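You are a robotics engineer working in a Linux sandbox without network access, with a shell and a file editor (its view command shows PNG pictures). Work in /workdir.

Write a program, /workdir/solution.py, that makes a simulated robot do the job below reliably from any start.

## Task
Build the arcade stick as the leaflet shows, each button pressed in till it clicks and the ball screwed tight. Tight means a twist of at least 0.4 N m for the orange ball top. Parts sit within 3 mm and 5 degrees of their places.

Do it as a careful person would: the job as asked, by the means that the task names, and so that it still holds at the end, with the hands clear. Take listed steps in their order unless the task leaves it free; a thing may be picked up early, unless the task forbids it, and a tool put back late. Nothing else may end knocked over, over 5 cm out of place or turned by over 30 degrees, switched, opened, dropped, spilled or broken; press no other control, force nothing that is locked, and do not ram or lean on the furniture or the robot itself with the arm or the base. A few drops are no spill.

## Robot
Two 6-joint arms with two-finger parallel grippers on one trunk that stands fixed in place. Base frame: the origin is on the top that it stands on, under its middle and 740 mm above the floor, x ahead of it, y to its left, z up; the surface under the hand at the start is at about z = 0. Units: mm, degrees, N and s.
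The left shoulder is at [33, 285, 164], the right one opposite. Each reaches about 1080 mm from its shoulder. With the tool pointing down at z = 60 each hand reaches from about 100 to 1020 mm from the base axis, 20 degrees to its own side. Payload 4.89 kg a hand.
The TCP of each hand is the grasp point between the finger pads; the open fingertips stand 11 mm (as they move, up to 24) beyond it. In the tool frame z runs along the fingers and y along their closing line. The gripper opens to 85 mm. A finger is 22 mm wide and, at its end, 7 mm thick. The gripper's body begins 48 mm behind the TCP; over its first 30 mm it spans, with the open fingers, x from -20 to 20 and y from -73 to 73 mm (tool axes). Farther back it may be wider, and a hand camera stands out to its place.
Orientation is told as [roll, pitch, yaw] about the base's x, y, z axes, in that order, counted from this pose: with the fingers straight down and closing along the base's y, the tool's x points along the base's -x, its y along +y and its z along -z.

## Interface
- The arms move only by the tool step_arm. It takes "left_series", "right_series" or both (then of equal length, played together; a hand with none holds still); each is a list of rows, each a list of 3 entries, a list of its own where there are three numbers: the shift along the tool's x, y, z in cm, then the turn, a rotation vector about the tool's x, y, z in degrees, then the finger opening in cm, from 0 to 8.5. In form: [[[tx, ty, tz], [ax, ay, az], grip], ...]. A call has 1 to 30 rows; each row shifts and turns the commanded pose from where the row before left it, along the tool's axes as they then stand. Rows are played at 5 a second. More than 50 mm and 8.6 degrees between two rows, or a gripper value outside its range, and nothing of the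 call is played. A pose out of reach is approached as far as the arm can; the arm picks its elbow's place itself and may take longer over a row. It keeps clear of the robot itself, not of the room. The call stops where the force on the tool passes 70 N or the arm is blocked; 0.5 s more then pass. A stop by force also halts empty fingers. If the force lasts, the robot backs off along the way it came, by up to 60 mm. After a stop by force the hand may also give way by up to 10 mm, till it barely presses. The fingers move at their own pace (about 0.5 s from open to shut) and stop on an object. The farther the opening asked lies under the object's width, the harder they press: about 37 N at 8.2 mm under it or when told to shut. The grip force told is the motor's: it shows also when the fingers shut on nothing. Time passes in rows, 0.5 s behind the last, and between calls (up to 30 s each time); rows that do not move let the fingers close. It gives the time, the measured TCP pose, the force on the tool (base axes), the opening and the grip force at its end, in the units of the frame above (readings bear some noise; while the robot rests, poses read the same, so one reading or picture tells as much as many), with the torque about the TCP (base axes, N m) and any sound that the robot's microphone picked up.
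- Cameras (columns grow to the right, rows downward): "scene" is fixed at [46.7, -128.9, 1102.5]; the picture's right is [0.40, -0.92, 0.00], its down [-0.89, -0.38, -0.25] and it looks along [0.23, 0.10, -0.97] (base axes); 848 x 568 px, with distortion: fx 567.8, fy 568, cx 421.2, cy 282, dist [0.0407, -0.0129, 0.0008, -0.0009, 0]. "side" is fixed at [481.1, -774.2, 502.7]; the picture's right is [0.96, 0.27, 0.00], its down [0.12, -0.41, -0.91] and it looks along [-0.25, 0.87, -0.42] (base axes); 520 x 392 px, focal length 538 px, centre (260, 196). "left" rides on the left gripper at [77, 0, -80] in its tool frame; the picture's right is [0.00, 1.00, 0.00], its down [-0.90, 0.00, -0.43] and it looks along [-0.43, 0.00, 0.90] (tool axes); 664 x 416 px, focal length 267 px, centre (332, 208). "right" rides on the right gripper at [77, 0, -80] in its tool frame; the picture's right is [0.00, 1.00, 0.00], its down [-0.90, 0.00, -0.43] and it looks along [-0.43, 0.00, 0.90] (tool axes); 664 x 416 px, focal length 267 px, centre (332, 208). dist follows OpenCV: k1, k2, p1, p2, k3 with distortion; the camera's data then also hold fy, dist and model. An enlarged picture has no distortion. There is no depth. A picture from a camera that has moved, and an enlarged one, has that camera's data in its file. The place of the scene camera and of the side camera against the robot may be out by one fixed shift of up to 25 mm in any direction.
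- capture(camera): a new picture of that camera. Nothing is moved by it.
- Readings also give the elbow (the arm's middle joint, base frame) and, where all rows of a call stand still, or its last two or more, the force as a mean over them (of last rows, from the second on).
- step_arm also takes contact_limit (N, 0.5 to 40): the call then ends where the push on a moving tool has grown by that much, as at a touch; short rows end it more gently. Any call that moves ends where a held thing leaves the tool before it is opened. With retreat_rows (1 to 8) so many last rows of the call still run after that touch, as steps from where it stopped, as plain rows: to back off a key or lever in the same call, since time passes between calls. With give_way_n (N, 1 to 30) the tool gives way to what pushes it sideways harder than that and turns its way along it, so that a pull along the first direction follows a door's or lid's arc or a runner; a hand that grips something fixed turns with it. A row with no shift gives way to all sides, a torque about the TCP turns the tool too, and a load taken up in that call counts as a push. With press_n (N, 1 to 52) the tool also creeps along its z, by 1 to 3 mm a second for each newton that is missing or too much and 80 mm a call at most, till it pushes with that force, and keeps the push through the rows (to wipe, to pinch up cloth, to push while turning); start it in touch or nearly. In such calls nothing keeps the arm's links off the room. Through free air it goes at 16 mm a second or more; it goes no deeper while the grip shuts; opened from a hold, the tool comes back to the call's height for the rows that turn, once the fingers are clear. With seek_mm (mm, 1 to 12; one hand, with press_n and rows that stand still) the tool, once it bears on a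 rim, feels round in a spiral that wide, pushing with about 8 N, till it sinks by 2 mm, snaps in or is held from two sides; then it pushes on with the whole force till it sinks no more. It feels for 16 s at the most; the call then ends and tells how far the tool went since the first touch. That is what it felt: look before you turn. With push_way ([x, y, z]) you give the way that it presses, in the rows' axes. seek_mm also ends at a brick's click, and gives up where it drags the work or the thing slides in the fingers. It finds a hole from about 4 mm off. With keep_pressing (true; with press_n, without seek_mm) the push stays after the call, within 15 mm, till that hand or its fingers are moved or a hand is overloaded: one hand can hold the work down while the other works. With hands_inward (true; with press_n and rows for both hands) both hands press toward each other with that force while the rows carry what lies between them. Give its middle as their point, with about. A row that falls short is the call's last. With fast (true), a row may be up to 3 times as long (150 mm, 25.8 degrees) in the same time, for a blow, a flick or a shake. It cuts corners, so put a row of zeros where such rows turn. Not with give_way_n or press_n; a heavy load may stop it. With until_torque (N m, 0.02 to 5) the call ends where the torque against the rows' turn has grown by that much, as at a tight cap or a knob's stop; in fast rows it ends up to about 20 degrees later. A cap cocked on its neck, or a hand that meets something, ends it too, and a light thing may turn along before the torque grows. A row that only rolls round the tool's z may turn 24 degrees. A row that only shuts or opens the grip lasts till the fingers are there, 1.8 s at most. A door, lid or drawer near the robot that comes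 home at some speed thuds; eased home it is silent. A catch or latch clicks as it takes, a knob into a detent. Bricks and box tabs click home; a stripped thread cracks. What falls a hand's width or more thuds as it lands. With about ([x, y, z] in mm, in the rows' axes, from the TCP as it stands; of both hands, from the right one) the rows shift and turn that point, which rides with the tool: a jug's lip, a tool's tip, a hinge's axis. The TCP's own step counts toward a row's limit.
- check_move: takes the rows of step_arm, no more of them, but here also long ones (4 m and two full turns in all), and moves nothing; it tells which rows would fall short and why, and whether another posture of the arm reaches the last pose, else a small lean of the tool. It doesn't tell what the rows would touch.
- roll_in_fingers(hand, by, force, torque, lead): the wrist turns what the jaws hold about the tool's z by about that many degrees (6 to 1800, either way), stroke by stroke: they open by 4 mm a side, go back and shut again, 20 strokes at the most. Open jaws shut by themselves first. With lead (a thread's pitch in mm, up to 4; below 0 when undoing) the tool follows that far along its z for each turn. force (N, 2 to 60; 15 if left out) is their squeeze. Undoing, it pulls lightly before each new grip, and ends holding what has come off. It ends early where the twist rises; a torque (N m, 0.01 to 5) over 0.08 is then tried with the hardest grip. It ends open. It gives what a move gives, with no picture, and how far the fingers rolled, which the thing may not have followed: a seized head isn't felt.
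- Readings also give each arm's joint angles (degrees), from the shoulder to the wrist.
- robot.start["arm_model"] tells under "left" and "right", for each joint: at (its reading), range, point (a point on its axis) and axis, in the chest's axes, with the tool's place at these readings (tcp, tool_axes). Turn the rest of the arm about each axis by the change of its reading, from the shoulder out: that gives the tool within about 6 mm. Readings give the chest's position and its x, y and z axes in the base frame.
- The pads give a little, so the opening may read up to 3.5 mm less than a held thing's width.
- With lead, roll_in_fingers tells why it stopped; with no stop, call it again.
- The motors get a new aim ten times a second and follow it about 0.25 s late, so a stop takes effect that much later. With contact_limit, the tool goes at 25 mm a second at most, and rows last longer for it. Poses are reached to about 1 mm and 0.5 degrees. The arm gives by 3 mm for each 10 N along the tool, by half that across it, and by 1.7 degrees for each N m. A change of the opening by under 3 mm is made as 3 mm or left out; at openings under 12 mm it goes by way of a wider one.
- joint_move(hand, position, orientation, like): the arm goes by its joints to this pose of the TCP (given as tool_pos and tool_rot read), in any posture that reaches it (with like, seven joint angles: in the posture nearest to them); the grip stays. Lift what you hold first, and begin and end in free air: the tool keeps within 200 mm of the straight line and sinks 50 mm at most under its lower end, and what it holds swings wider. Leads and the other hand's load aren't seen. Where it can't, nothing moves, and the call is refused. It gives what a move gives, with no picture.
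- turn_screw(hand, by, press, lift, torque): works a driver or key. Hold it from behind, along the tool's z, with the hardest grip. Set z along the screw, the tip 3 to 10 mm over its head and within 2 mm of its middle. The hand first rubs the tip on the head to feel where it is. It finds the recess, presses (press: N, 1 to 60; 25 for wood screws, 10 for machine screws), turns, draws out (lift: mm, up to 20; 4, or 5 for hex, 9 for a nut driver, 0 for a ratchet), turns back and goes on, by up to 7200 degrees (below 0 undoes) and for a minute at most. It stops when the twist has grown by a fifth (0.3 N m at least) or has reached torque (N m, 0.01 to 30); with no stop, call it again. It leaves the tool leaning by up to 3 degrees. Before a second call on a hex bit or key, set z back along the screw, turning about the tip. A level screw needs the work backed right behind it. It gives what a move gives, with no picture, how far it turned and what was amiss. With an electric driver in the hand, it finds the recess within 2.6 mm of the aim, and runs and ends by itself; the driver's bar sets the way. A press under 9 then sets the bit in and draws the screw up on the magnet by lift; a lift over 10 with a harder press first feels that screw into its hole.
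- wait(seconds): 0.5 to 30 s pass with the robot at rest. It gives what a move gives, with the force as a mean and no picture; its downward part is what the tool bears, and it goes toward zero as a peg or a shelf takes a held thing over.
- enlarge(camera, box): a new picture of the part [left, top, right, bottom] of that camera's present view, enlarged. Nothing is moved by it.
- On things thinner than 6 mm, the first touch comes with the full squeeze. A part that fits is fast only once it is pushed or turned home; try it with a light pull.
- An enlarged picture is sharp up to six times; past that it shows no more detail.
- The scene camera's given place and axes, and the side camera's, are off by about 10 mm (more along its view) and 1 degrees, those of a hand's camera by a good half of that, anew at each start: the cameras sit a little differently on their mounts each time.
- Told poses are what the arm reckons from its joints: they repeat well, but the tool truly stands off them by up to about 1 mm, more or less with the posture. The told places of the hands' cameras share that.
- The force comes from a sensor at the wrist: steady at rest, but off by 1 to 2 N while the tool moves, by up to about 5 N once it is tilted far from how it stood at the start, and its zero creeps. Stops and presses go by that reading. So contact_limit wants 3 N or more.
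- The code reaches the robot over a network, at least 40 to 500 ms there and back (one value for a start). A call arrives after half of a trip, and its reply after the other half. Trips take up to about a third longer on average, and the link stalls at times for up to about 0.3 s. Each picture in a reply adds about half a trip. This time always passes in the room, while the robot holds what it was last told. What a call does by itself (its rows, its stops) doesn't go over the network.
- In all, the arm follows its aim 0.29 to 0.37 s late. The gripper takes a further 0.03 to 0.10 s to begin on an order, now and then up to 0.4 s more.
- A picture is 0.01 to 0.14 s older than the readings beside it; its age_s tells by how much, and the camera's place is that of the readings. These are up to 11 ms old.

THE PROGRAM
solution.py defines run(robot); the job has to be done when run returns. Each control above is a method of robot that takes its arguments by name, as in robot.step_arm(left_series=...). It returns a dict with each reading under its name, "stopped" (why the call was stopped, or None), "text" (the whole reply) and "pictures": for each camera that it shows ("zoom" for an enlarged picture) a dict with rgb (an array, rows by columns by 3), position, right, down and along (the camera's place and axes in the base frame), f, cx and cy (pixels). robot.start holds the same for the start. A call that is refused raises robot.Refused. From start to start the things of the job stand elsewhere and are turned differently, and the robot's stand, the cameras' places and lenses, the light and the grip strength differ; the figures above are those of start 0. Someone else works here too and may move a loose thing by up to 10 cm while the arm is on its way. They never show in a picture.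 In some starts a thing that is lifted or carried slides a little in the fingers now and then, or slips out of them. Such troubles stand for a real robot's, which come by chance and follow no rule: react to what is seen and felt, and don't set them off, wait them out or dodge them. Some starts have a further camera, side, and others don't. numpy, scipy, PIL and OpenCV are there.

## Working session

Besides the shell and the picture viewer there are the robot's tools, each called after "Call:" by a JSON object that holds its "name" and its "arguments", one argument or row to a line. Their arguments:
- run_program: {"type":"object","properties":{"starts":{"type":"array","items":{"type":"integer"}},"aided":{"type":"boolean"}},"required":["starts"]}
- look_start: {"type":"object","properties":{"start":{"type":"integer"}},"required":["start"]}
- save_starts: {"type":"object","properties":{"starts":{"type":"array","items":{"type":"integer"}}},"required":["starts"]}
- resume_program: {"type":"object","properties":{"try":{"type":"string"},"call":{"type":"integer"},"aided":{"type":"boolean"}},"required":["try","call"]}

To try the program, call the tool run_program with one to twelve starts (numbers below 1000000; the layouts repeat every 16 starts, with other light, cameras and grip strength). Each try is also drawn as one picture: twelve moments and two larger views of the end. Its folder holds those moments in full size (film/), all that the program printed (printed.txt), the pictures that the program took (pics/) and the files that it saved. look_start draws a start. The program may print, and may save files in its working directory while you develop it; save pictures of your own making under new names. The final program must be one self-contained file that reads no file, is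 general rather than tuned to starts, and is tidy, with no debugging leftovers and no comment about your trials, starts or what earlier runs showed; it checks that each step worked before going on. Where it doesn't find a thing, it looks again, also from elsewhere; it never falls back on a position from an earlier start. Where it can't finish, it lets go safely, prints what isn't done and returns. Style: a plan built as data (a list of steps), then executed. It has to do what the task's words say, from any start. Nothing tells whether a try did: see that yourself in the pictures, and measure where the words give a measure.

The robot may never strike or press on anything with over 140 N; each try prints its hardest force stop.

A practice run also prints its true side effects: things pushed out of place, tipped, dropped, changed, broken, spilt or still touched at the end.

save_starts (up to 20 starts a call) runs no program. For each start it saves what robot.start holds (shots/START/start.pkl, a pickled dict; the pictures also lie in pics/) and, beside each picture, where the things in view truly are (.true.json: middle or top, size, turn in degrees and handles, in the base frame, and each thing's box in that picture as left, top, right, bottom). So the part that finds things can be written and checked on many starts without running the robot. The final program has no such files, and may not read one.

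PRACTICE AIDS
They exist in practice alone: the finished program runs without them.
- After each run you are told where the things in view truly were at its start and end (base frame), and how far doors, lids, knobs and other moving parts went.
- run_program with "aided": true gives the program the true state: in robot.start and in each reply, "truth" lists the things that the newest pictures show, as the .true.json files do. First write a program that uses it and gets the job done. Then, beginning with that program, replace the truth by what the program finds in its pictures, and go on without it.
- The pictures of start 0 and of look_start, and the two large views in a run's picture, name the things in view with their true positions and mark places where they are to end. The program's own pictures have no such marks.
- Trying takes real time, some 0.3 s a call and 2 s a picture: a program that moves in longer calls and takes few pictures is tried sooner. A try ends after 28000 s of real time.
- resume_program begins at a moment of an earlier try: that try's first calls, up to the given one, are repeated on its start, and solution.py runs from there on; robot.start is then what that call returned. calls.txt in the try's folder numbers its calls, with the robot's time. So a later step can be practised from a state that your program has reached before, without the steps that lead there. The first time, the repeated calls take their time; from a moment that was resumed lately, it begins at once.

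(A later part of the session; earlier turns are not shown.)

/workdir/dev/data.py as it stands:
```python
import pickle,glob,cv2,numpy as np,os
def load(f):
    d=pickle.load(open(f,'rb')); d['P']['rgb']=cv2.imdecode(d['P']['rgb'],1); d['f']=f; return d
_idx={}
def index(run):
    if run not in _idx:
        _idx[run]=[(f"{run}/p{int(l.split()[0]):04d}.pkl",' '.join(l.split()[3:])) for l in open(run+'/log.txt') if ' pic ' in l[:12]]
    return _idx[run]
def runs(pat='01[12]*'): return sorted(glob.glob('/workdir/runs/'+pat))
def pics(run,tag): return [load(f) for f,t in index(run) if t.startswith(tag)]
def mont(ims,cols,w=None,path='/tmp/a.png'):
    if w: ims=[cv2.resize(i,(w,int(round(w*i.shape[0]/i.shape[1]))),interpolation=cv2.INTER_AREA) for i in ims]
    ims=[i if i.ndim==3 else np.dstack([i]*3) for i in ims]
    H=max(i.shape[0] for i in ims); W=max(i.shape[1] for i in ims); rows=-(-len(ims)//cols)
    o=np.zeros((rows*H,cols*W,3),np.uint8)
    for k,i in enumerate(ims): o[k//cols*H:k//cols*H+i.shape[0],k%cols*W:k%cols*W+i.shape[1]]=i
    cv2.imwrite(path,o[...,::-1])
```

```bash
cd /workdir && cat src/50_mover.py src/60_scout.py
```

```text
class Mover:
    """Picks poses and routes that keep both arms clear of the room and of each other."""

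    MARGIN = 14.0

    def __init__(self, robot):
        self.arms = [Arm(robot, "right"), Arm(robot, "left")]
        self.active = self.arms[0]
        self.room = Room([arm.base for arm in self.arms])

    def other(self, arm):
        return self.arms[1 - self.arms.index(arm)]

    def gaps(self, arm, poses, opening=None, parked=True):
        """The room to spare in each pose; with parked, once the other arm is out of the way."""
        hand, wrists, forearm, trunk, in_reach = arm.shape(np.atleast_2d(poses), opening or arm.opening, arm.held)
        moving = np.concatenate([hand, wrists, forearm, trunk[:, 7:]], axis=1)
        centres, radii = moving[..., :3], moving[..., 3]
        centres = centres + 16 * UP * (radii[..., None] < 20)  # fingers are meant to come close to what lies below
        other = self.other(arm)
        fixed = other.shape((other.park if parked else other.pose)[None], other.opening)
        gaps = [(np.minimum(self.room.distance(centres), centres[..., 2]) - radii).min(axis=1),
                ball_gap(moving, np.concatenate(fixed[:4], axis=1)),
                ball_gap(hand, forearm), ball_gap(np.concatenate([hand, wrists[:, :1]], axis=1), trunk)]
        return np.where(in_reach, np.min(gaps, axis=0), -1000.0)

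    def routes(self, arm, goal):
        start = arm.pose
        low = max(start[2], goal[2], CRUISE + 20 * bool(arm.held))
        for z in [low] + [z for z in (170, 220, 330, 420) if z > low]:
            if z < 450:
                yield [at_height(start, z), at_height(goal, z), goal]
        first, last = (at_height(pose, max(pose[2], 160)) for pose in (start, goal))
        yield [first, last, goal]
        hubs = [np.array([x, y, z, (start[3] + goal[3]) / 2, 0, 0]) for x in (250, 350, 450, 550)
                for y in range(-300, 301, 100) for z in (170, 340, 480, 620)]
        for hub in sorted(hubs, key=lambda h: np.linalg.norm(h - first) + np.linalg.norm(h - last)):
            yield [first, hub, last, goal]

    def route(self, arm, goal, then=()):
        """A clear way to the goal, from where the arm can also reach the further poses; or None."""
        need = min(self.MARGIN, self.gaps(arm, [arm.pose, goal], parked=False).min() - 1)
        if need < -100 or self.gaps(arm, goal, parked=False)[0] < -8:
            return None
        clear = (route for route in self.routes(arm, goal)
                 if self.gaps(arm, along([arm.pose, *route], 15, 6), parked=False).min() >= max(need, -15))
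        return next((route for route in islice(clear, 6) if arm.can_reach([*route, *then])), None)

    def take_turn(self, arm):
        """Park the other arm, so that this one has the table to itself."""
        other = self.other(arm)
        if np.linalg.norm(other.pose[:3] - other.park[:3]) > 20 and not self.try_go(other, other.park):
            raise Trouble(f"the {other.hand} arm has no clear way")
        self.active = arm

    def try_go(self, arm, goal, then=()):
        """Go there if there is a clear way."""
        route = self.route(arm, goal, then)
        if route and arm.move(*route)["stopped"]:
            raise Trouble(f"the {arm.hand} arm was stopped on its way")
        return route is not None

    def rise(self, arm, z=CRUISE):
        if arm.pose[2] < z - 2:
            arm.move(at_height(arm.pose, z))


# ---------------------------------------------------------------- looking

# Rounds over the table: which arm (0 is the right one), and its camera's x, y, z, yaw and pitch at each stop.
SURVEYS = (
    (0, ((260, -340, 410, 90, 15), (260, -130, 410, 90, 15), (260, 80, 410, 90, 15), (260, 250, 410, 90, 0))),
    (0, ((230, 250, 380, 0, 10), (230, 50, 380, 0, 10), (230, -150, 380, 0, 10), (380, -330, 440, -90, 10))),
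    (1, ((260, 340, 410, -90, 15), (260, 130, 410, -90, 15), (260, -80, 410, -90, 15), (260, -250, 410, -90, 0))),
)
CASE_REACHES = (16, 12, 8, 4, 2, 1.2, 1.2)


class Scout:
    """Finds and measures things with the hands' cameras."""

    def __init__(self, mover):
        self.mover, self.room = mover, mover.room
        self.rounds = cycle(SURVEYS)
        self.overview, self.recent = [], deque(maxlen=4)
        self.spent = []

    def survey(self):
        """Look over the table anew, each time from other places."""
        index, stops = next(self.rounds)
        arm = self.mover.arms[index]
        self.use(arm)
        arm.grip(WIDE_OPEN)
        poses = [arm.unwound(pose_with(stop[:3], arm.camera.place, *stop[3:])) for stop in stops]
        self.overview = [arm.look() for pose in poses if self.mover.try_go(arm, pose)]
        self.recent.clear()

    def learn_room(self):
        """Find the case, the walls and the leaflets: roughly at first, then with the camera calibrated."""
        views = []
        for _ in 2 * SURVEYS:
            self.survey()
            views += self.overview
            case = spot_case(views)
            if case:
                self.room.furnish(case, views)
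                if self.calibrate(self.mover.active):
                    self.room.furnish(self.room.case, views)
                    self.overview = views
                    return
                self.room.furnish(None, views)
        raise Trouble("the case was not found")

    def circle_case(self, arm, heights):
        """Views of the case with the hand turned three ways over its middle, at each height."""
        case, views = self.room.case, []
        yaws = sorted(arm.side * np.array([-100, -20, 60]), key=lambda yaw: abs(yaw - arm.pose[3]))
        yaws = sorted(yaws, reverse=yaws[0] > np.mean(yaws))
        for z in heights:
            views += [arm.look() for yaw in yaws if self.mover.try_go(arm, np.array([case.x, case.y, z, yaw, 0, 0]))]
            yaws.reverse()
        return views

    def calibrate(self, arm):
        """Learn from the case's outline how the camera sits on its mount."""
        views = self.circle_case(arm, (260, 145))
        if len(views) >= 3:
            case, _ = fit_case(views, self.room.case, CASE_REACHES, arm.camera)
            if arm.camera.calibrated:
                self.room.case = case
        return arm.camera.calibrated

    def use(self, arm):
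        """Give this arm the table, with its camera ready."""
        self.mover.take_turn(arm)
        if self.room.case and not arm.camera.calibrated and not self.calibrate(arm):
            self.refind_case(arm)
            raise Trouble(f"the {arm.hand} camera could not be set by the case")

    def refind_case(self, arm):
        views = self.circle_case(arm, (300,))
        case = spot_case(views)
        if case is None:
            raise Trouble("the case was lost from sight")
        self.room.case = fit_case(views, case, CASE_REACHES)[0]

    def measure_case(self, arm, views=None):
        """Take the case's place anew, from these views or from where the hand is."""
        case, fit = fit_case(views or [arm.look()], self.room.case, (6, 3, 1.5, 1.2))
        if fit < 0.55:
            self.refind_case(arm)
            raise Trouble("the case was not where it had been")
        self.room.case = case

    def outlooks(self, point, slant=28.0, distance=225.0, apart=70.0):
        """Bring a camera to one side of the point after another, and yield its arm at each."""
        yaws = []
        for arm in (self.mover.active, self.mover.other(self.mover.active)):
            stops = []
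            for further, yaw in product((1.0, 1.3, 1.7), range(-180, 180, 15)):
                way = np.cos(np.radians(slant)) * UP - np.sin(np.radians(slant)) * heading(yaw)
                eye = point + further * distance * way
                pose = arm.unwound(pose_with(eye, arm.camera.place, yaw, 28 - slant))
                if self.mover.gaps(arm, pose, WIDE_OPEN)[0] > Mover.MARGIN and self.room.in_sight(eye, point):
                    stops.append((further, pose))
            if not stops or not yaws and arm is self.mover.active and np.ptp([pose[3] for _, pose in stops]) < apart:
                continue
            self.use(arm)
            while stops:
                stops.sort(key=lambda stop: 400 * stop[0] + abs(stop[1][3] - arm.pose[3]))
                pose = stops.pop(0)[1]
                if all(abs(wrap(pose[3] - yaw)) >= apart for yaw in yaws) and self.mover.try_go(arm, pose):
                    yaws.append(pose[3])
                    if arm.opening < WIDE_OPEN - 5:
                        arm.grip(WIDE_OPEN)
                    yield arm

    def inspect(self, kind, place):
        """The loose part of this kind at about that place, seen from two sides; or None."""
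        rays, views = [], []
        for arm in islice(self.outlooks(place), 2):
            wide = arm.look()
            self.recent.append(wide)
            seen = sorted((wide.onto(pixel, place[2]) for pixel, _, _ in blobs(wide, kind)),
                          key=lambda point: np.linalg.norm(point - place))
            if seen and np.linalg.norm(seen[0] - place) < 35:
                place = seen[0]
                rays.append((wide.stance()[0], place))
            views.append(arm.look(place))
        if not rays or len(views) < 2:
            return None
        part = recognise(kind, crossing(rays) if len(rays) == 2 else place, views)
        if part.fit < 0.65 or not part.has_colour(views) or self.room.is_fitted(kind, part.middle):
            return None
        return self.find_flat(part, views) if kind is BALL else part

    def find_flat(self, ball, views):
        """The ball with its axis, which only its flat side and the bore in it give away."""
        views = views + [arm.look(ball.middle, 28) for arm in
                         islice(self.outlooks(ball.middle, slant=55, distance=190, apart=75), 4)]
        return orient_ball(ball, views).fitted(views, (1.5, 1))

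    def find(self, kind, lead=None):
        """A loose part of this kind: first where the lead points, then wherever one seems to be."""
        for turn in range(12):
            if not self.overview or turn % 3 == 0 and turn:
                self.survey()
            places = [(doubt + 0.6 * sum(other is kind and np.hypot(*(point - spent)[:2]) < 25
                                         for other, spent in self.spent), point)
                      for doubt, point in self.room.sightings(kind, [*self.overview, *self.recent])]
            if lead is None and not places:
                self.overview = []
                continue
            place, lead = min(places, key=lambda item: item[0])[1] if lead is None else lead, None
            part = self.inspect(kind, place)
            if part:
                return part
            self.spent.append((kind, place))
        raise Trouble(f"no {kind.name} was found")

    def at_seat(self, step):
        """The step's part as it sits in or over its seat, in the case's frame; or None."""
        kind, seat = step.kind.head, self.room.case.to_room(step.seat)
        wides, views = [], []
        for arm in islice(self.outlooks(seat), 2):
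            wides.append(arm.look())
            views.append(arm.look(seat + 8 * UP))
        self.recent.extend(wides)
        self.measure_case(self.mover.active, wides)
        case = self.room.case
        part = best_of(Part(kind, case.to_room(step.seat) + rise * UP).fitted(views, (4, 2, 1, 1), lean=step.lean)
                       for rise in np.arange(0, step.guided - step.seat[2] + 6, 5))
        own = replace(part, middle=case.to_own(part.middle))
        return own if part.fit > 0.55 and part.has_colour(views) and np.hypot(*(own.middle - step.seat)[:2]) < 4 else None
```

```bash
cd /workdir && cat src/70_builder.py src/80_plan.py; cat dev/spy.py dev/sub.py; cat sum.sh lg.sh st.sh
```

```text
# ---------------------------------------------------------------- handling

PITCHES = range(-40, 66, 5)
UPRIGHT = 8.0


@dataclass
class Grasp:
    """A way to take a part: the pose, and by how much the hand must pitch afterwards to stand it upright."""
    arm: Arm
    yaw: float
    pitch: float
    turn: float

    def pose(self, part, ground):
        """The pose at which to shut the fingers, and whether they have to go right down to the ground."""
        kind = part.kind
        pose = pose_with(part.middle + kind.hold * part.axis, (0, 0, tip_reach(kind.width) - kind.depth),
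                         self.yaw, self.pitch)
        short = ground + 1.5 - tip_height(pose, kind.width)
        return self.arm.unwound(raised(pose, max(short, 0))), short > 0 and part.middle[2] - ground < 10


def clutter(balls, part, views, ground):
    """The share of these balls (x, y, z, radius) that every view shows against something else than the ground."""
    points = np.vstack([balls[:, :3] + (balls[:, 3:] + 3) * heading(yaw) for yaw in range(0, 360, 60)])
    free = np.zeros(len(points), bool)
    for view in views:
        bare = view.mask("plate" if ground else "wood") | part.shadow(view)
        free |= view.sample(bare, view.project(points)) > 0.5
    return 1 - free.mean()


class Handler:
    """Takes parts up, keeps an eye on them in the fingers, and puts them down."""

    def __init__(self, mover, scout):
        self.mover, self.scout, self.room = mover, scout, mover.room
        self.failed = []

    def grasps(self, part):
        """The ways to take a part, the best first."""
        kind, tilt, ground = part.kind, part.tilt, self.room.ground(part.middle)
        if tilt < UPRIGHT or kind is WASHER and tilt < 25:
            ways = [(yaw, pitch, 0.0) for yaw in range(-180, 180, 15) for pitch in (0, 15, 30, 45, -20)]
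        else:
            toward = np.degrees(np.arctan2(part.axis[1], part.axis[0]))
            sides = [(toward, -tilt), (toward + 180, tilt)]
            if tilt > 160:
                sides = [(yaw, turn) for yaw in range(-180, 180, 30) for turn in (-180, 180)]
            ways = [(yaw, pitch, turn) for yaw, turn in sides for pitch in PITCHES]
            ways += [(yaw, 0, 0.0) for yaw in range(-180, 180, 15)]
        ranked = []
        for arm, way in product(self.mover.arms, ways):
            grasp = Grasp(arm, *way)
            pose, _ = grasp.pose(part, ground)
            start = backed(pose, 35)
            gap = self.mover.gaps(arm, [pose, start, raised(start, 40), raised(pose, 40),
                                        at_height(pose, CRUISE + 20)], kind.width + 14).min()
            if gap > -6:
                turn = np.clip(grasp.turn, PITCHES[0] - grasp.pitch, PITCHES[-1] - grasp.pitch)
                fingers = arm.shape(pose[None], kind.width + 14)[0][0, :12]
                ranked.append((3 * min(gap, 8) + 0.3 * min(gap, 25) + 6 * (arm is self.mover.active) - 3 * arm.side
                               - (tilt - abs(turn)) * (tilt >= UPRIGHT) - 0.3 * abs(grasp.pitch)
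                               - 25 * (grasp.pitch != 0 and not turn) - abs(wrap(grasp.yaw)) / 60
                               - 40 * clutter(fingers, part, list(self.scout.recent)[-2:], ground)
                               - 8 * sum(np.linalg.norm(pose - other) < 30 for other in self.failed),
                               replace(grasp, turn=turn)))
        return [grasp for _, grasp in sorted(ranked, key=lambda item: -item[0])]

    def approach(self, part):
        """Bring a hand just short of the part, and give the grasp that it is set for."""
        for grasp in self.grasps(part)[:15]:
            arm = grasp.arm
            self.scout.use(arm)
            pose, _ = grasp.pose(part, self.room.ground(part.middle))
            start = backed(pose, 35)
            if abs(arm.asked_opening - part.kind.width - 14) > 1:
                arm.grip(part.kind.width + 14)
            if self.mover.try_go(arm, at_height(start, max(start[2], CRUISE)), then=[start, pose]):
                self.failed.append(pose)
                if arm.move(start, contact_limit=8)["stopped"]:
                    raise Trouble(f"something stands over the {part.kind.name}")
                return grasp
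        raise Trouble(f"the {part.kind.name} is out of reach")

    def pick(self, part):
        """Take the part and lift it; gives the grasp."""
        kind, ground = part.kind, self.room.ground(part.middle)
        grasp = self.approach(part)
        arm = grasp.arm
        shape = kind.head if ground and part.bottom < ground - 5 else kind
        seen = replace(part, kind=shape).fitted([arm.look(part.middle)], (5, 3, 1.5, 1), shift=(6, 6, 0.01))
        if seen.fit < 0.55:
            raise Trouble(f"the {kind.name} is no longer where it was")
        part = replace(seen, kind=kind)
        pose, low = grasp.pose(part, ground)
        arm.move(backed(pose, 25))
        touched = arm.move(raised(pose, -5 * low), mm=8, contact_limit=5)["stopped"]
        if touched and np.linalg.norm(arm.pose[:3] - pose[:3]) > 7:
            raise Trouble(f"the fingers met something beside the {kind.name}")
        if touched:
            arm.move(raised(arm.pose, tip_reach(kind.width) - tip_reach(arm.opening) + 0.3))
        arm.grip(kind.width - kind.squeeze)
        if not arm.squeezes:
            arm.grip(kind.width + 14)
            raise Trouble(f"the fingers shut beside the {kind.name}")
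        arm.held = part.to_tool(arm.pose)
        arm.held.middle[1] = 0
        self.failed.pop()
        self.scout.spent.append((kind, part.middle))
        self.mover.rise(arm, CRUISE + 20)
        return grasp

    def check_hold(self, arm):
        """Measure anew how the part sits in the fingers."""
        kind, tool = arm.held.kind, axes_of(arm.pose)
        if not arm.squeezes:
            arm.held, self.scout.overview = None, []
            raise Trouble(f"the {kind.name} slipped out of the fingers")
        part = arm.held.to_room(arm.pose)
        views, floor = [arm.look(part.middle, 34)], self.room.ground(part.middle) + 1
        slid = best_of(replace(part, middle=part.middle + slide * tool[:, 2]).fitted(
            views, (3, 1.5, 1), shift=(0.05, 1.5, 4), frame=tool, floor=floor) for slide in (0, 5, 10, -5))
        free = slid.fitted(views, (4, 2, 1, 1), shift=(2, 2, 4), lean=5 * (kind is not BALL) + 0.01, frame=tool,
                           floor=floor)
        seen = free if free.fit > max(slid.fit + 0.15, 0.85) else slid
        if seen.fit > 0.5:
            arm.held = seen.to_tool(arm.pose)

    def put_down(self, arm, pitch):
        """Set the part on a bare place with the hand at this pitch, and give that place."""
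        kind, views = arm.held.kind, [*self.scout.overview, *self.scout.recent]
        for spot in self.room.free_spots(views, arm.pose[:3])[:150]:
            for yaw in sorted(range(-180, 180, 30), key=lambda yaw: abs(wrap(yaw - arm.pose[3]))):
                pose = arm.unwound(pose_with(spot, arm.held.middle, yaw, pitch))
                pose = raised(pose, -min(arm.held.to_room(pose).bottom, tip_height(pose, kind.width)))
                above = at_height(pose, CRUISE + 20)
                if (self.mover.gaps(arm, [pose, backed(pose, 35), above], kind.width + 14).min() > 9
                        and self.mover.try_go(arm, above, then=[pose])):
                    self.check_hold(arm)
                    arm.move(raised(pose, 20))
                    arm.move(raised(pose, -8), mm=5, contact_limit=3)
                    place = arm.held.to_room(arm.pose).middle
                    self.let_go(arm, kind.width + 14)
                    arm.move(backed(arm.pose, 35), mm=15)
                    self.mover.rise(arm)
                    return place
        raise Trouble(f"there is no bare place for the {kind.name}")

    @staticmethod
    def let_go(arm, opening):
        arm.grip(opening)
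        arm.held = None

    def fetch(self, kind, lead=None):
        """Get a part of this kind into a hand, upright along the fingers; gives that arm."""
        for _ in range(6):
            grasp = self.pick(self.scout.find(kind, lead))
            if not grasp.pitch and not grasp.turn and (kind is WASHER or grasp.arm.held.tilt > 180 - UPRIGHT - 1):
                return grasp.arm
            lead = self.put_down(grasp.arm, grasp.pitch + grasp.turn if grasp.turn else grasp.pitch)
        raise Trouble(f"the {kind.name} could not be stood upright")


# ---------------------------------------------------------------- building

@dataclass(frozen=True)
class Step:
    """One part to build in. Heights are those of its middle.

    It meets its hole or the shaft at mouth, cannot go astray below guided, and ends at seat (in the case's frame).
    """
    kind: Kind
    seat: tuple
    mouth: float
    guided: float
    fastening: str = ""
    lean: float = 0.01


class Builder:
    """Carries out the steps of the plan."""

    ATTEMPTS = 8
    TIGHT = 0.55

    def __init__(self, robot):
        self.robot = robot
        self.mover = Mover(robot)
        self.room = self.mover.room
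        self.scout = Scout(self.mover)
        self.handler = Handler(self.mover, self.scout)

    def prepare(self):
        for arm in self.mover.arms:
            self.mover.rise(arm, LEAFLET_HEIGHT + 67)
        self.scout.learn_room()

    def hover(self, arm, seat, in_tool, z):
        """Bring a point of the tool over the seat, fingers down; gives the hand's yaw."""
        case = self.room.case
        poses = [at_height(arm.unwound(pose_with(case.to_room(seat), in_tool, case.yaw + turn)), z)
                 for turn in sorted(range(-180, 180, 30), key=abs)]
        for pose in poses:
            low = at_height(pose, seat[2] + 30)
            if self.mover.gaps(arm, pose)[0] > Mover.MARGIN and self.mover.try_go(arm, pose, then=[low]):
                return pose[3]
        raise Trouble("the hand cannot get over the case")

    def insert(self, arm, step):
        """Set the held part into its hole or over the shaft."""
        def over_seat(z):
            return arm.unwound(pose_with(self.room.case.to_room([*step.seat[:2], z]), arm.held.middle, yaw))

        def is_in():
            middle = self.room.case.to_own(arm.held.to_room(arm.pose).middle)
            return step.seat[2] - 2 < middle[2] < step.guided and np.hypot(*(middle - step.seat)[:2]) < 4.5

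        yaw = self.hover(arm, step.seat, arm.held.middle, CRUISE + 20)
        self.handler.check_hold(arm)
        self.scout.measure_case(arm)
        for _ in range(2):
            arm.move(over_seat(step.mouth + 12))
            self.handler.check_hold(arm)
            self.scout.measure_case(arm)
            arm.move(over_seat(step.mouth + 3))
            end = over_seat(step.seat[2] + 1)
            end = raised(end, max(PLATE + 4 - tip_height(end, step.kind.width), 0))
            if arm.move(end, mm=5, contact_limit=4)["stopped"] and arm.pose[2] > end[2] + 2:
                arm.hold_still(3, press_n=5, seek_mm=2.5)
                if is_in() and arm.pose[2] > end[2] + 2 and step.fastening != "screw":
                    arm.move(at_height(arm.pose, end[2]), mm=5, contact_limit=4)
                self.handler.check_hold(arm)
            if is_in() and arm.squeezes:
                return
            self.mover.rise(arm, over_seat(step.mouth + 12)[2])
        self.mover.rise(arm, CRUISE + 20)
        self.lead = self.handler.put_down(arm, 0)
        raise Trouble(f"the {step.kind.name} did not go in")

    def press(self, arm, step):
        """Push the button home with the shut fingers; tells whether it clicked."""
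        seat = self.room.case.to_room(step.seat)
        home = seat[2] + step.kind.extent(UP, UP) + tip_reach(0)
        if np.hypot(*(arm.pose - [*seat, 0, 0, 0])[:2]) > 4 or abs(arm.pose[4]) > 2:
            self.hover(arm, step.seat, np.zeros(3), CRUISE)
        above = np.array([*seat[:2], home + 20, arm.pose[3], 0, 0])
        arm.move(at_height(arm.pose, above[2]), above)
        arm.grip(0)
        for force in (20, 32):
            text = arm.move(at_height(above, home - 0.45 * force), mm=5, contact_limit=force)["text"]
            text += arm.move(above)["text"]
            if "snap" in text or "click" in text:
                return True
        return False

    def screw(self, arm, step):
        """Screw the ball down; tells whether it came tight."""
        if not arm.held:
            arm.grip(step.kind.width + 14)
            yaw = self.hover(arm, step.seat, np.zeros(3), CRUISE + 30)
            ball = self.room.case.to_room([*step.seat[:2], self.seen.middle[2]])
            pose = arm.unwound(pose_with(ball, (0, 0, tip_reach(step.kind.width) - step.kind.depth), yaw))
            if arm.move(pose, mm=8, contact_limit=5)["stopped"]:
                raise Trouble("the fingers did not get round the ball")
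        arm.held = None
        for _ in range(4):
            reply = arm.read(self.robot.roll_in_fingers(hand=arm.hand, by=1080, force=15, torque=self.TIGHT, lead=1.0))
            arm.asked_opening = min(arm.opening, WIDE_OPEN)
            if reply["stopped"]:
                return "rose to the torque" in reply["stopped"]
        return False

    def attempt(self, step, again):
        """One go at a step; tells whether the part is then seen to be home."""
        arm = self.mover.active
        self.seen = self.scout.at_seat(step) if again and not arm.held else None
        if self.seen is None:
            lead, self.lead = self.lead, None
            arm = arm if arm.held else self.handler.fetch(step.kind, lead)
            self.insert(arm, step)
            if step.fastening != "screw":
                self.handler.let_go(arm, step.kind.width + 7)
        arm = self.mover.active
        fast = getattr(self, step.fastening)(arm, step) if step.fastening else True
        self.mover.rise(arm, CRUISE + 30)
        part = self.scout.at_seat(step)
        if part is None or np.linalg.norm(part.middle - step.seat) > 2.2 or part.tilt > 5:
            raise Trouble(f"the {step.kind.name} is not home")
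        if not fast and step.fastening == "screw":
            raise Trouble("the ball is not tight")

    def build(self, step):
        """Do one step, trying again as long as that may help."""
        self.lead = None
        for attempt in range(self.ATTEMPTS):
            try:
                self.attempt(step, attempt > 0)
            except (Trouble, self.robot.Refused) as trouble:
                print(f"{step.kind.name}: {trouble}")
                self.mover.rise(self.mover.active, CRUISE + 20)
            else:
                self.room.fitted.append((step.kind, step.seat))
                return
        raise Trouble(f"gave up on the {step.kind.name}")

    def withdraw(self):
        """Let go of whatever is held, and lift the hands clear."""
        arm = self.mover.active
        if arm.held:
            try:
                self.handler.put_down(arm, 0)
            except (Trouble, self.robot.Refused):
                arm.move(at_height(arm.pose, 20), mm=10, contact_limit=3)
                self.handler.let_go(arm, WIDE_OPEN)
        self.mover.rise(arm, 250)


# ---------------------------------------------------------------- the plan

def button_step(kind, hole):
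    return Step(kind, (*hole, 45.0), mouth=67.0, guided=63.0, fastening="press")


PLAN = [
    *(button_step(kind, hole) for kind, hole in zip((RED, RED, YELLOW, YELLOW, BLUE, BLUE, WHITE), HOLES)),
    Step(SLEEVE, (*LEVER, 67.0), mouth=106.0, guided=88.0),
    Step(WASHER, (*LEVER, 53.0), mouth=92.0, guided=78.0, lean=3.0),
    Step(BALL, (*LEVER, 97.0), mouth=106.5, guided=103.5, fastening="screw"),
]


def run(robot):
    builder, to_do = Builder(robot), list(PLAN)
    try:
        builder.prepare()
        while to_do:
            builder.build(to_do[0])
            to_do.pop(0)
    except (Trouble, robot.Refused) as trouble:
        print(f"Stopped: {trouble}. Not done: {', '.join(step.kind.name for step in to_do)}.")
    else:
        print("The arcade stick is built.")
    builder.withdraw()


# ======================= dev harness
import builtins, json, pickle, time, traceback, functools
np.set_printoptions(precision=1,suppress=True,linewidth=200)
def log(*a):
    with open('log.txt','a') as f: builtins.print(*a,file=f)
def print(*a): log('SAY',*a); builtins.print(*a)
STACK=[]
class Spy:
    def __init__(s,r):
        s.r=r; s.start=r.start; s.Refused=r.Refused; s.n=0; s.last=dict(r.start); s.seen=r.start.get('truth')
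    def __getattr__(s,name):
        def f(**kw):
            r=getattr(s.r,name)(**kw); s.n+=1
            if r.get('truth'): s.seen=r['truth']
            h='left' if ('left_series' in kw or kw.get('hand')=='left' or kw.get('camera')=='left') else 'right'
            if r.get('time_s') is not None:
                s.last=r
                extra=[l[:300] for l in r['text'].split('\n') if not l.startswith(('left_','right_','chest','time_s','head','left joints','right joints'))]
                extra=['LIMIT' if 'changed by as much' in l else l for l in extra]
                ser=kw.get(h+'_series')
                log(' ',s.n,h[0],name[:4],len(ser) if ser else '',*[f'{k}={v}' for k,v in kw.items() if 'series' not in k and k!='hand'],'t',r['time_s'],r[h+'_tool_pos'],r[h+'_tool_rot'],'F',r[h+'_wrist_force'],'Tz',r[h+'_wrist_torque'][2],'op',r[h+'_opening'],r[h+'_finger_force'],*extra)
            elif name=='check_move' and 'fall short' in r['text']: log(' ',s.n,r['text'][:260])
            elif r.get('pictures'):
                P=dict(list(r['pictures'].values())[0]); P['rgb']=cv2.imencode('.png',P['rgb'])[1]; tag=(STACK[-1] if STACK else '')+('Z' if name=='enlarge' else 'W')+' '+CUR[0]
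                cam=[a.camera for a in B[0].mover.arms if a.hand==h][0]
                pickle.dump(dict(P=P,tag=tag,hand=h,kw=kw,truth=r.get('truth'),pos=s.last[h+'_tool_pos'],rot=s.last[h+'_tool_rot'],opening=s.last[h+'_opening'],cam=dict(vars(cam))),open(f'p{s.n:04d}.pkl','wb'))
                log(' ',s.n,'pic',h[0],tag)
            return r
        return f
CUR=['']; B=[None]
def show(x):
    if isinstance(x,Part): return f'<{x.kind.name} {x.middle} ax{np.round(x.axis*100).astype(int)} fit{x.fit:.2f}>'
    if isinstance(x,Kind): return x.name
    if isinstance(x,Step): return f'{x.kind.name}{x.seat}'
    if isinstance(x,Arm): return x.hand
    if isinstance(x,Grasp): return f'<{x.arm.hand} yaw{x.yaw:.0f} p{x.pitch} turn{x.turn:.0f}>'
    if isinstance(x,Placed): return f'<{x.x:.1f} {x.y:.1f} {x.yaw:.2f}>'
    if isinstance(x,float): return f'{x:.2f}'
    if isinstance(x,(list,tuple)): return ' '.join(show(y) for y in x if not isinstance(y,(View,Camera)))
    return str(x)
def traced(f,name,method,extra=None):
    def g(*a,**k):
        if method: STACK.append(name)
        if name=='build': CUR[0]=a[1].kind.name; log('STEP',show(a[1]))
        try: r=f(*a,**k)
        finally:
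            if method: STACK.pop()
        log('#',name,show(a[1:]) if method else '','->',show(r),show(extra(*a)) if extra else ''); return r
    return g
for c,ns in ((Scout,'survey learn_room calibrate refind_case measure_case inspect find_flat at_seat'),(Handler,'approach pick check_hold put_down'),(Builder,'build insert press screw')):
    for n in ns.split():
        ex={'check_hold':lambda s,a:a.held,'pick':lambda s,p:s.mover.active.held,'calibrate':lambda s,a:a.camera.mount,'learn_room':lambda s:[s.room.leaflets,s.room.far_wall,s.room.left_wall]}.get(n)
        setattr(c,n,traced(getattr(c,n),n,True,ex))
fit_case=traced(fit_case,'fit_case',False); recognise=traced(recognise,'recognise',False)
_init=Builder.__init__
def _i(s,r): B[0]=s; _init(s,r)
Builder.__init__=_i
_run=run
def run(robot):
    try: _run(Spy(robot))
    except Exception: log(traceback.format_exc()); builtins.print('EXC')
def sub(f,a,b,cnt=1):
    f='/workdir/src/'+f; s=open(f).read(); assert a in s,(f,a); open(f,'w').write(s.replace(a,b,cnt))
def span(f,a,b,new):
    f='/workdir/src/'+f; s=open(f).read(); i=s.index(a); j=s.index(b,i+1) if b else len(s); open(f,'w').write(s[:i]+new+s[j:])
# short summary of traced runs
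for d in /workdir/runs/$1*; do echo "== $(basename $d) snaps $(grep -c snap $d/log.txt) seeks $(grep -c seek_mm $d/log.txt) calls $(grep '^  ' $d/log.txt | tail -1 | awk '{print $1}')"; grep -E "^(SAY|Trace|[A-Za-z]*Error)" $d/log.txt | cut -c1-170; done
# lg.sh RUN [grep-pattern] : traced results only
grep -E "${2:-^(#|SAY|STEP|Trace|  File|[A-Za-z]*Error)}" /workdir/runs/$1/log.txt | grep -vE "fit_case|measure_case|recognise" | sed -E 's/^# ([a-z_]+) .*-> (None )?/\1 /' | cut -c1-${3:-150}
# st.sh RUN STEPNAME [n] : compact call log of one step
awk -v s="STEP $2" 'index($0,"STEP")==1{f=(index($0,s)==1)} f' /workdir/runs/$1/log.txt | grep -vE " pic |fit_case|measure_case|recognise" | grep -E "${4:-^#|SAY|contact|seek|press_n|roll|heard}" | sed -E 's/^# ([a-z_]+) .*-> (None )?/\1 /; s/ t [0-9.]+//; s/ Tz [-0-9.]+//; s/the (right|left) tool went since the first touch/went/; s/stopped in row . \((right|left) hand\)//; s/; the commanded.*//; s/contact_limit/cl/; s/, /,/g' | cut -c1-190 | head -${3:-40}
```

```bash
cd /workdir && cat dev/off.py; cat /tmp/t11.py; echo ------; cat /tmp/t13.py; ls; ls tries 2>/dev/null | tail -30
```

```text
# offline access to the sources + recorded pictures
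import sys,glob; sys.path.insert(0,'/workdir/dev')
from data import *
exec(''.join(open(f).read() for f in sorted(glob.glob('/workdir/src/[0-5]*.py'))))
np.set_printoptions(precision=2,suppress=True,linewidth=200)
_ST=pickle.load(open('/workdir/shots/0/start.pkl','rb'))
class Run:
    def __init__(s,path): s.path=path; s.name=path.split('_start')[1]; s.cams={h:Camera(_ST['pictures'][h],np.array([*_ST[h+'_tool_pos'],*_ST[h+'_tool_rot'][::-1]])) for h in('left','right')}
    def view(s,d):
        v=View(d['P'],s.cams[d['hand']],np.array([*d['pos'],*d['rot'][::-1]]),d['opening']); v.d=d; v.truth=d['truth'] or []; return v
    def views(s,tag): return [s.view(d) for d in pics(s.path,tag)]
def truth(v,name): return [t for t in v.truth if name in t['name']]
PAL={'wood':(120,90,40),'plate':(0,200,200),'black':(60,0,90),'red':(255,0,0),'orange':(255,130,0),'yellow':(255,255,0),'blue':(0,0,255),'white':(255,255,255)}
def classes(v):
    o=np.full(v.rgb.shape,100,np.uint8)
    for c in ('black','wood','plate','red','orange','yellow','blue','white'): o[v.mask(c)]=PAL[c]
    o[~v.free]=(v.rgb[~v.free]*[0.5,1,0.5]+[0,30,0]).clip(0,255)
    return o
def calibrated(pat='01[12]*'):
    cal=pickle.load(open('/tmp/cal.pkl','rb')); R=[Run(r) for r in runs(pat)]
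    for r in R:
        cams,c,L=cal[r.path]
        for k in cams: vars(r.cams[k]).update(cams[k])
        r.case=Placed(*c); r.leaflets=[Placed(*l) for l in L]
    return R
KINDS={'red':RED,'yellow':YELLOW,'blue':BLUE,'white':WHITE,'sleeve':SLEEVE,'washer':WASHER,'ball':BALL}
def true_part(v,n):
    ts=truth(v,n)
    if not ts: return None
    t=min(ts,key=lambda t:np.linalg.norm(v.project(t['centre'])-(332,208)))
    if np.linalg.norm(v.project(t['centre'])-(332,208))>130: return None
    p=Part(KINDS[n],np.array(t['centre'],float)-(UP*1.0 if n=='ball' else 0)); p.ttilt=t["tilt"]; return p
def draw(v,p,gam=0.7):
    im=np.ascontiguousarray((255*(v.rgb/255)**gam).astype(np.uint8))
    if p is None: return im
    pts,_=p.outline(v,p.axes); px=v.project(p.middle+pts@p.axes.T)
    for q,s in zip(px,v.shows(px)): cv2.circle(im,(int(round(q[0]*8)),int(round(q[1]*8))),10,(0,255,0) if s else (255,0,255),-1,cv2.LINE_AA,3)
    cv2.putText(im,'%.2f'%p.fit,(5,30),0,1,(255,255,255),2); return im

def vnew(d):
    "view of a traced run, with the camera as it was then"
    c=Camera.__new__(Camera); vars(c).update(d['cam'])
    v=View(d['P'],c,np.array([*d['pos'],*d['rot'][::-1]]),d['opening']); v.d=d; v.truth=d['truth'] or []; return v
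def vs(run,tag): return [vnew(d) for d in pics(runs(run)[0] if not run.startswith('/') else run,tag)]
exec(open('/workdir/dev/off.py').read())
import sys,time
ims=[]
for run in runs(sys.argv[1]):
    idx=index(run); grp=[]
    for k,(f,t) in enumerate(idx):
        if t.startswith('inspectZ ball'): grp=(grp if idx[k-2][1].startswith('inspectZ') and len(grp)<2 else [])+[f]
        if t.startswith('find_flat'):
            grp.append(f)
            if k+1==len(idx) or not idx[k+1][1].startswith('find_flat'):
                V=[vnew(load(g)) for g in grp]; t0=truth(V[0],'ball')
                if not t0: continue
                p=recognise(BALL,np.array(t0[0]['centre'],float),V[:2]); o=orient_ball(p,V)
                print(run[-10:],len(V),t0[0]['tilt'],'est %.0f'%o.tilt,'az %.0f'%np.degrees(np.arctan2(o.axis[1],o.axis[0])),'z %.1f'%p.middle[2],'| subsets',[(int(q.tilt),int(angle_between(q.axis,o.axis))) for S in (V[:2],V[:3],V[:4]) for q in [orient_ball(p,S)]])
                for v in V[2:6]:
                    im=draw(v,o); c=v.project(o.middle-15.5*o.axis); cv2.circle(im,tuple(int(x) for x in c),6,(0,255,255),2); ims.append(im[:,124:540])
mont(ims[:24],8,200)
------
exec(open('/workdir/dev/off.py').read())
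def dents(ball,view,con):
    sight = view.stance()[0] - ball.middle; sine = BALL_RADIUS / np.linalg.norm(sight)
    rim = np.column_stack([np.sqrt(1 - sine ** 2) * SPOKES, np.full(len(SPOKES), sine)]) @ replace(ball, axis=unit(sight)).axes.T
    pixels, outer = (view.project(ball.middle + (BALL_RADIUS + out) * rim) for out in (-0.8, 0.2)); scale = np.linalg.norm(outer - pixels, axis=1)
    o,c = view.edges(pixels, unit(outer - pixels), 2.2 * scale.mean(), con); return pixels+o[:,None]*unit(outer-pixels),o/scale-0.8,c
ims=[]
for run,V in (('15',vs('016_start15','inspectZ ball')[:2]+vs('016_start15','find_flat')[:1]),('14',vs('016_start14','inspectZ ball')[:2]+vs('016_start14','find_flat')[:1])):
    p=recognise(BALL,np.array(truth(V[0],'ball')[0]['centre'],float),V[:2])
    for v in V:
        px,d,c=dents(p,v,CONTRASTS['orange']); m=v.project(p.middle); h=int(22*v.scale(p.middle)); k=420/(2*h); x0,y0=int(m[0])-h,int(m[1])-h
        im=cv2.resize(np.ascontiguousarray((255*(v.rgb/255)**.7).astype(np.uint8)[max(y0,0):y0+2*h,x0:x0+2*h]),None,fx=k,fy=k,interpolation=cv2.INTER_CUBIC)
        for q,cc in zip(px,c): cv2.circle(im,tuple(np.int32((q+.5-(x0,max(y0,0)))*k)),2,(0,255,0) if cc>.05 else (255,0,255),-1)
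        ims.append(im)
mont(ims,3)
__pycache__
build.sh
dev
lg.sh
mont.py
pics
pr.sh
runs
shots
show_truth.py
solution.py
src
st.sh
start0
sum.sh
```

```bash
cd /workdir && cat dev/data.py; ls runs; python3 /tmp/t11.py '01[456]*'; cp /tmp/a.png /tmp/a1.png; python3 /tmp/t13.py
```

```text
import pickle,glob,cv2,numpy as np,os
def load(f):
    d=pickle.load(open(f,'rb')); d['P']['rgb']=cv2.imdecode(d['P']['rgb'],1); d['f']=f; return d
_idx={}
def index(run):
    if run not in _idx:
        _idx[run]=[(f"{run}/p{int(l.split()[0]):04d}.pkl",' '.join(l.split()[3:])) for l in open(run+'/log.txt') if ' pic ' in l[:12]]
    return _idx[run]
def runs(pat='01[12]*'): return sorted(glob.glob('/workdir/runs/'+pat))
def pics(run,tag): return [load(f) for f,t in index(run) if t.startswith(tag)]
def mont(ims,cols,w=None,path='/tmp/a.png'):
    if w: ims=[cv2.resize(i,(w,int(round(w*i.shape[0]/i.shape[1]))),interpolation=cv2.INTER_AREA) for i in ims]
    ims=[i if i.ndim==3 else np.dstack([i]*3) for i in ims]
    H=max(i.shape[0] for i in ims); W=max(i.shape[1] for i in ims); rows=-(-len(ims)//cols)
    o=np.zeros((rows*H,cols*W,3),np.uint8)
    for k,i in enumerate(ims): o[k//cols*H:k//cols*H+i.shape[0],k%cols*W:k%cols*W+i.shape[1]]=i
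    cv2.imwrite(path,o[...,::-1])
002_start2
003_start2
004_start2
005_start2
006_start2
007_start2
008_start9
010_start1
011_start0
011_start1
011_start2
011_start3
012_start10
012_start13
012_start4
012_start5
012_start6
012_start7
012_start8
012_start9
013_start0
014_start0
014_start9
015_start9
016_start1
016_start11
016_start12
016_start14
016_start15
016_start2
016_start3
014_start0 4 0 est 0 az -180 z 15.9 | subsets [(0, 0), (0, 0), (0, 0)]
014_start9 6 85 est 86 az 163 z 17.1 | subsets [(0, 86), (0, 86), (0, 86)]
014_start9 5 85 est 88 az -142 z 16.9 | subsets [(77, 12), (78, 9), (88, 0)]
014_start9 6 89 est 88 az 68 z 68.8 | subsets [(0, 88), (88, 0), (88, 0)]
014_start9 5 89 est 88 az -5 z 16.4 | subsets [(88, 0), (88, 0), (88, 0)]
014_start9 4 89 est 88 az -5 z 16.4 | subsets [(88, 0), (88, 0), (88, 0)]
014_start9 5 89 est 88 az -5 z 16.3 | subsets [(88, 0), (88, 0), (88, 0)]
014_start9 5 89 est 89 az 11 z 16.1 | subsets [(86, 3), (86, 3), (86, 3)]
014_start9 5 89 est 87 az 13 z 16.3 | subsets [(85, 3), (86, 0), (86, 0)]
015_start9 5 85 est 84 az 164 z 17.0 | subsets [(77, 10), (77, 10), (77, 10)]
015_start9 6 85 est 84 az 164 z 17.0 | subsets [(77, 10), (77, 10), (77, 10)]
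015_start9 5 0 est 0 az -180 z 15.9 | subsets [(0, 0), (0, 0), (0, 0)]
016_start1 5 0 est 0 az -180 z 16.1 | subsets [(0, 0), (0, 0), (0, 0)]
16_start11 5 0 est 0 az -180 z 15.2 | subsets [(0, 0), (0, 0), (0, 0)]
16_start14 6 0 est 0 az -180 z 15.9 | subsets [(0, 0), (70, 70), (0, 0)]
16_start15 4 0 est 101 az -66 z 16.3 | subsets [(100, 0), (100, 0), (100, 0)]
16_start15 3 108 est 106 az 3 z 16.8 | subsets [(106, 0), (106, 0), (106, 0)]
16_start15 3 108 est 106 az 3 z 17.1 | subsets [(106, 0), (106, 0), (106, 0)]
16_start15 4 108 est 104 az 5 z 17.2 | subsets [(0, 103), (0, 103), (103, 0)]
16_start15 3 108 est 106 az 3 z 17.1 | subsets [(106, 0), (106, 0), (106, 0)]
16_start15 3 108 est 106 az 3 z 16.5 | subsets [(106, 0), (106, 0), (106, 0)]
16_start15 4 108 est 106 az 3 z 16.6 | subsets [(106, 0), (106, 0), (106, 0)]
16_start15 4 0 est 0 az -180 z 15.7 | subsets [(0, 0), (0, 0), (0, 0)]
16_start15 4 0 est 0 az -180 z 15.5 | subsets [(0, 0), (0, 0), (0, 0)]
16_start15 5 0 est 0 az -180 z 15.8 | subsets [(0, 0), (0, 0), (0, 0)]
016_start3 5 0 est 0 az -180 z 15.8 | subsets [(55, 55), (0, 0), (0, 0)]
```

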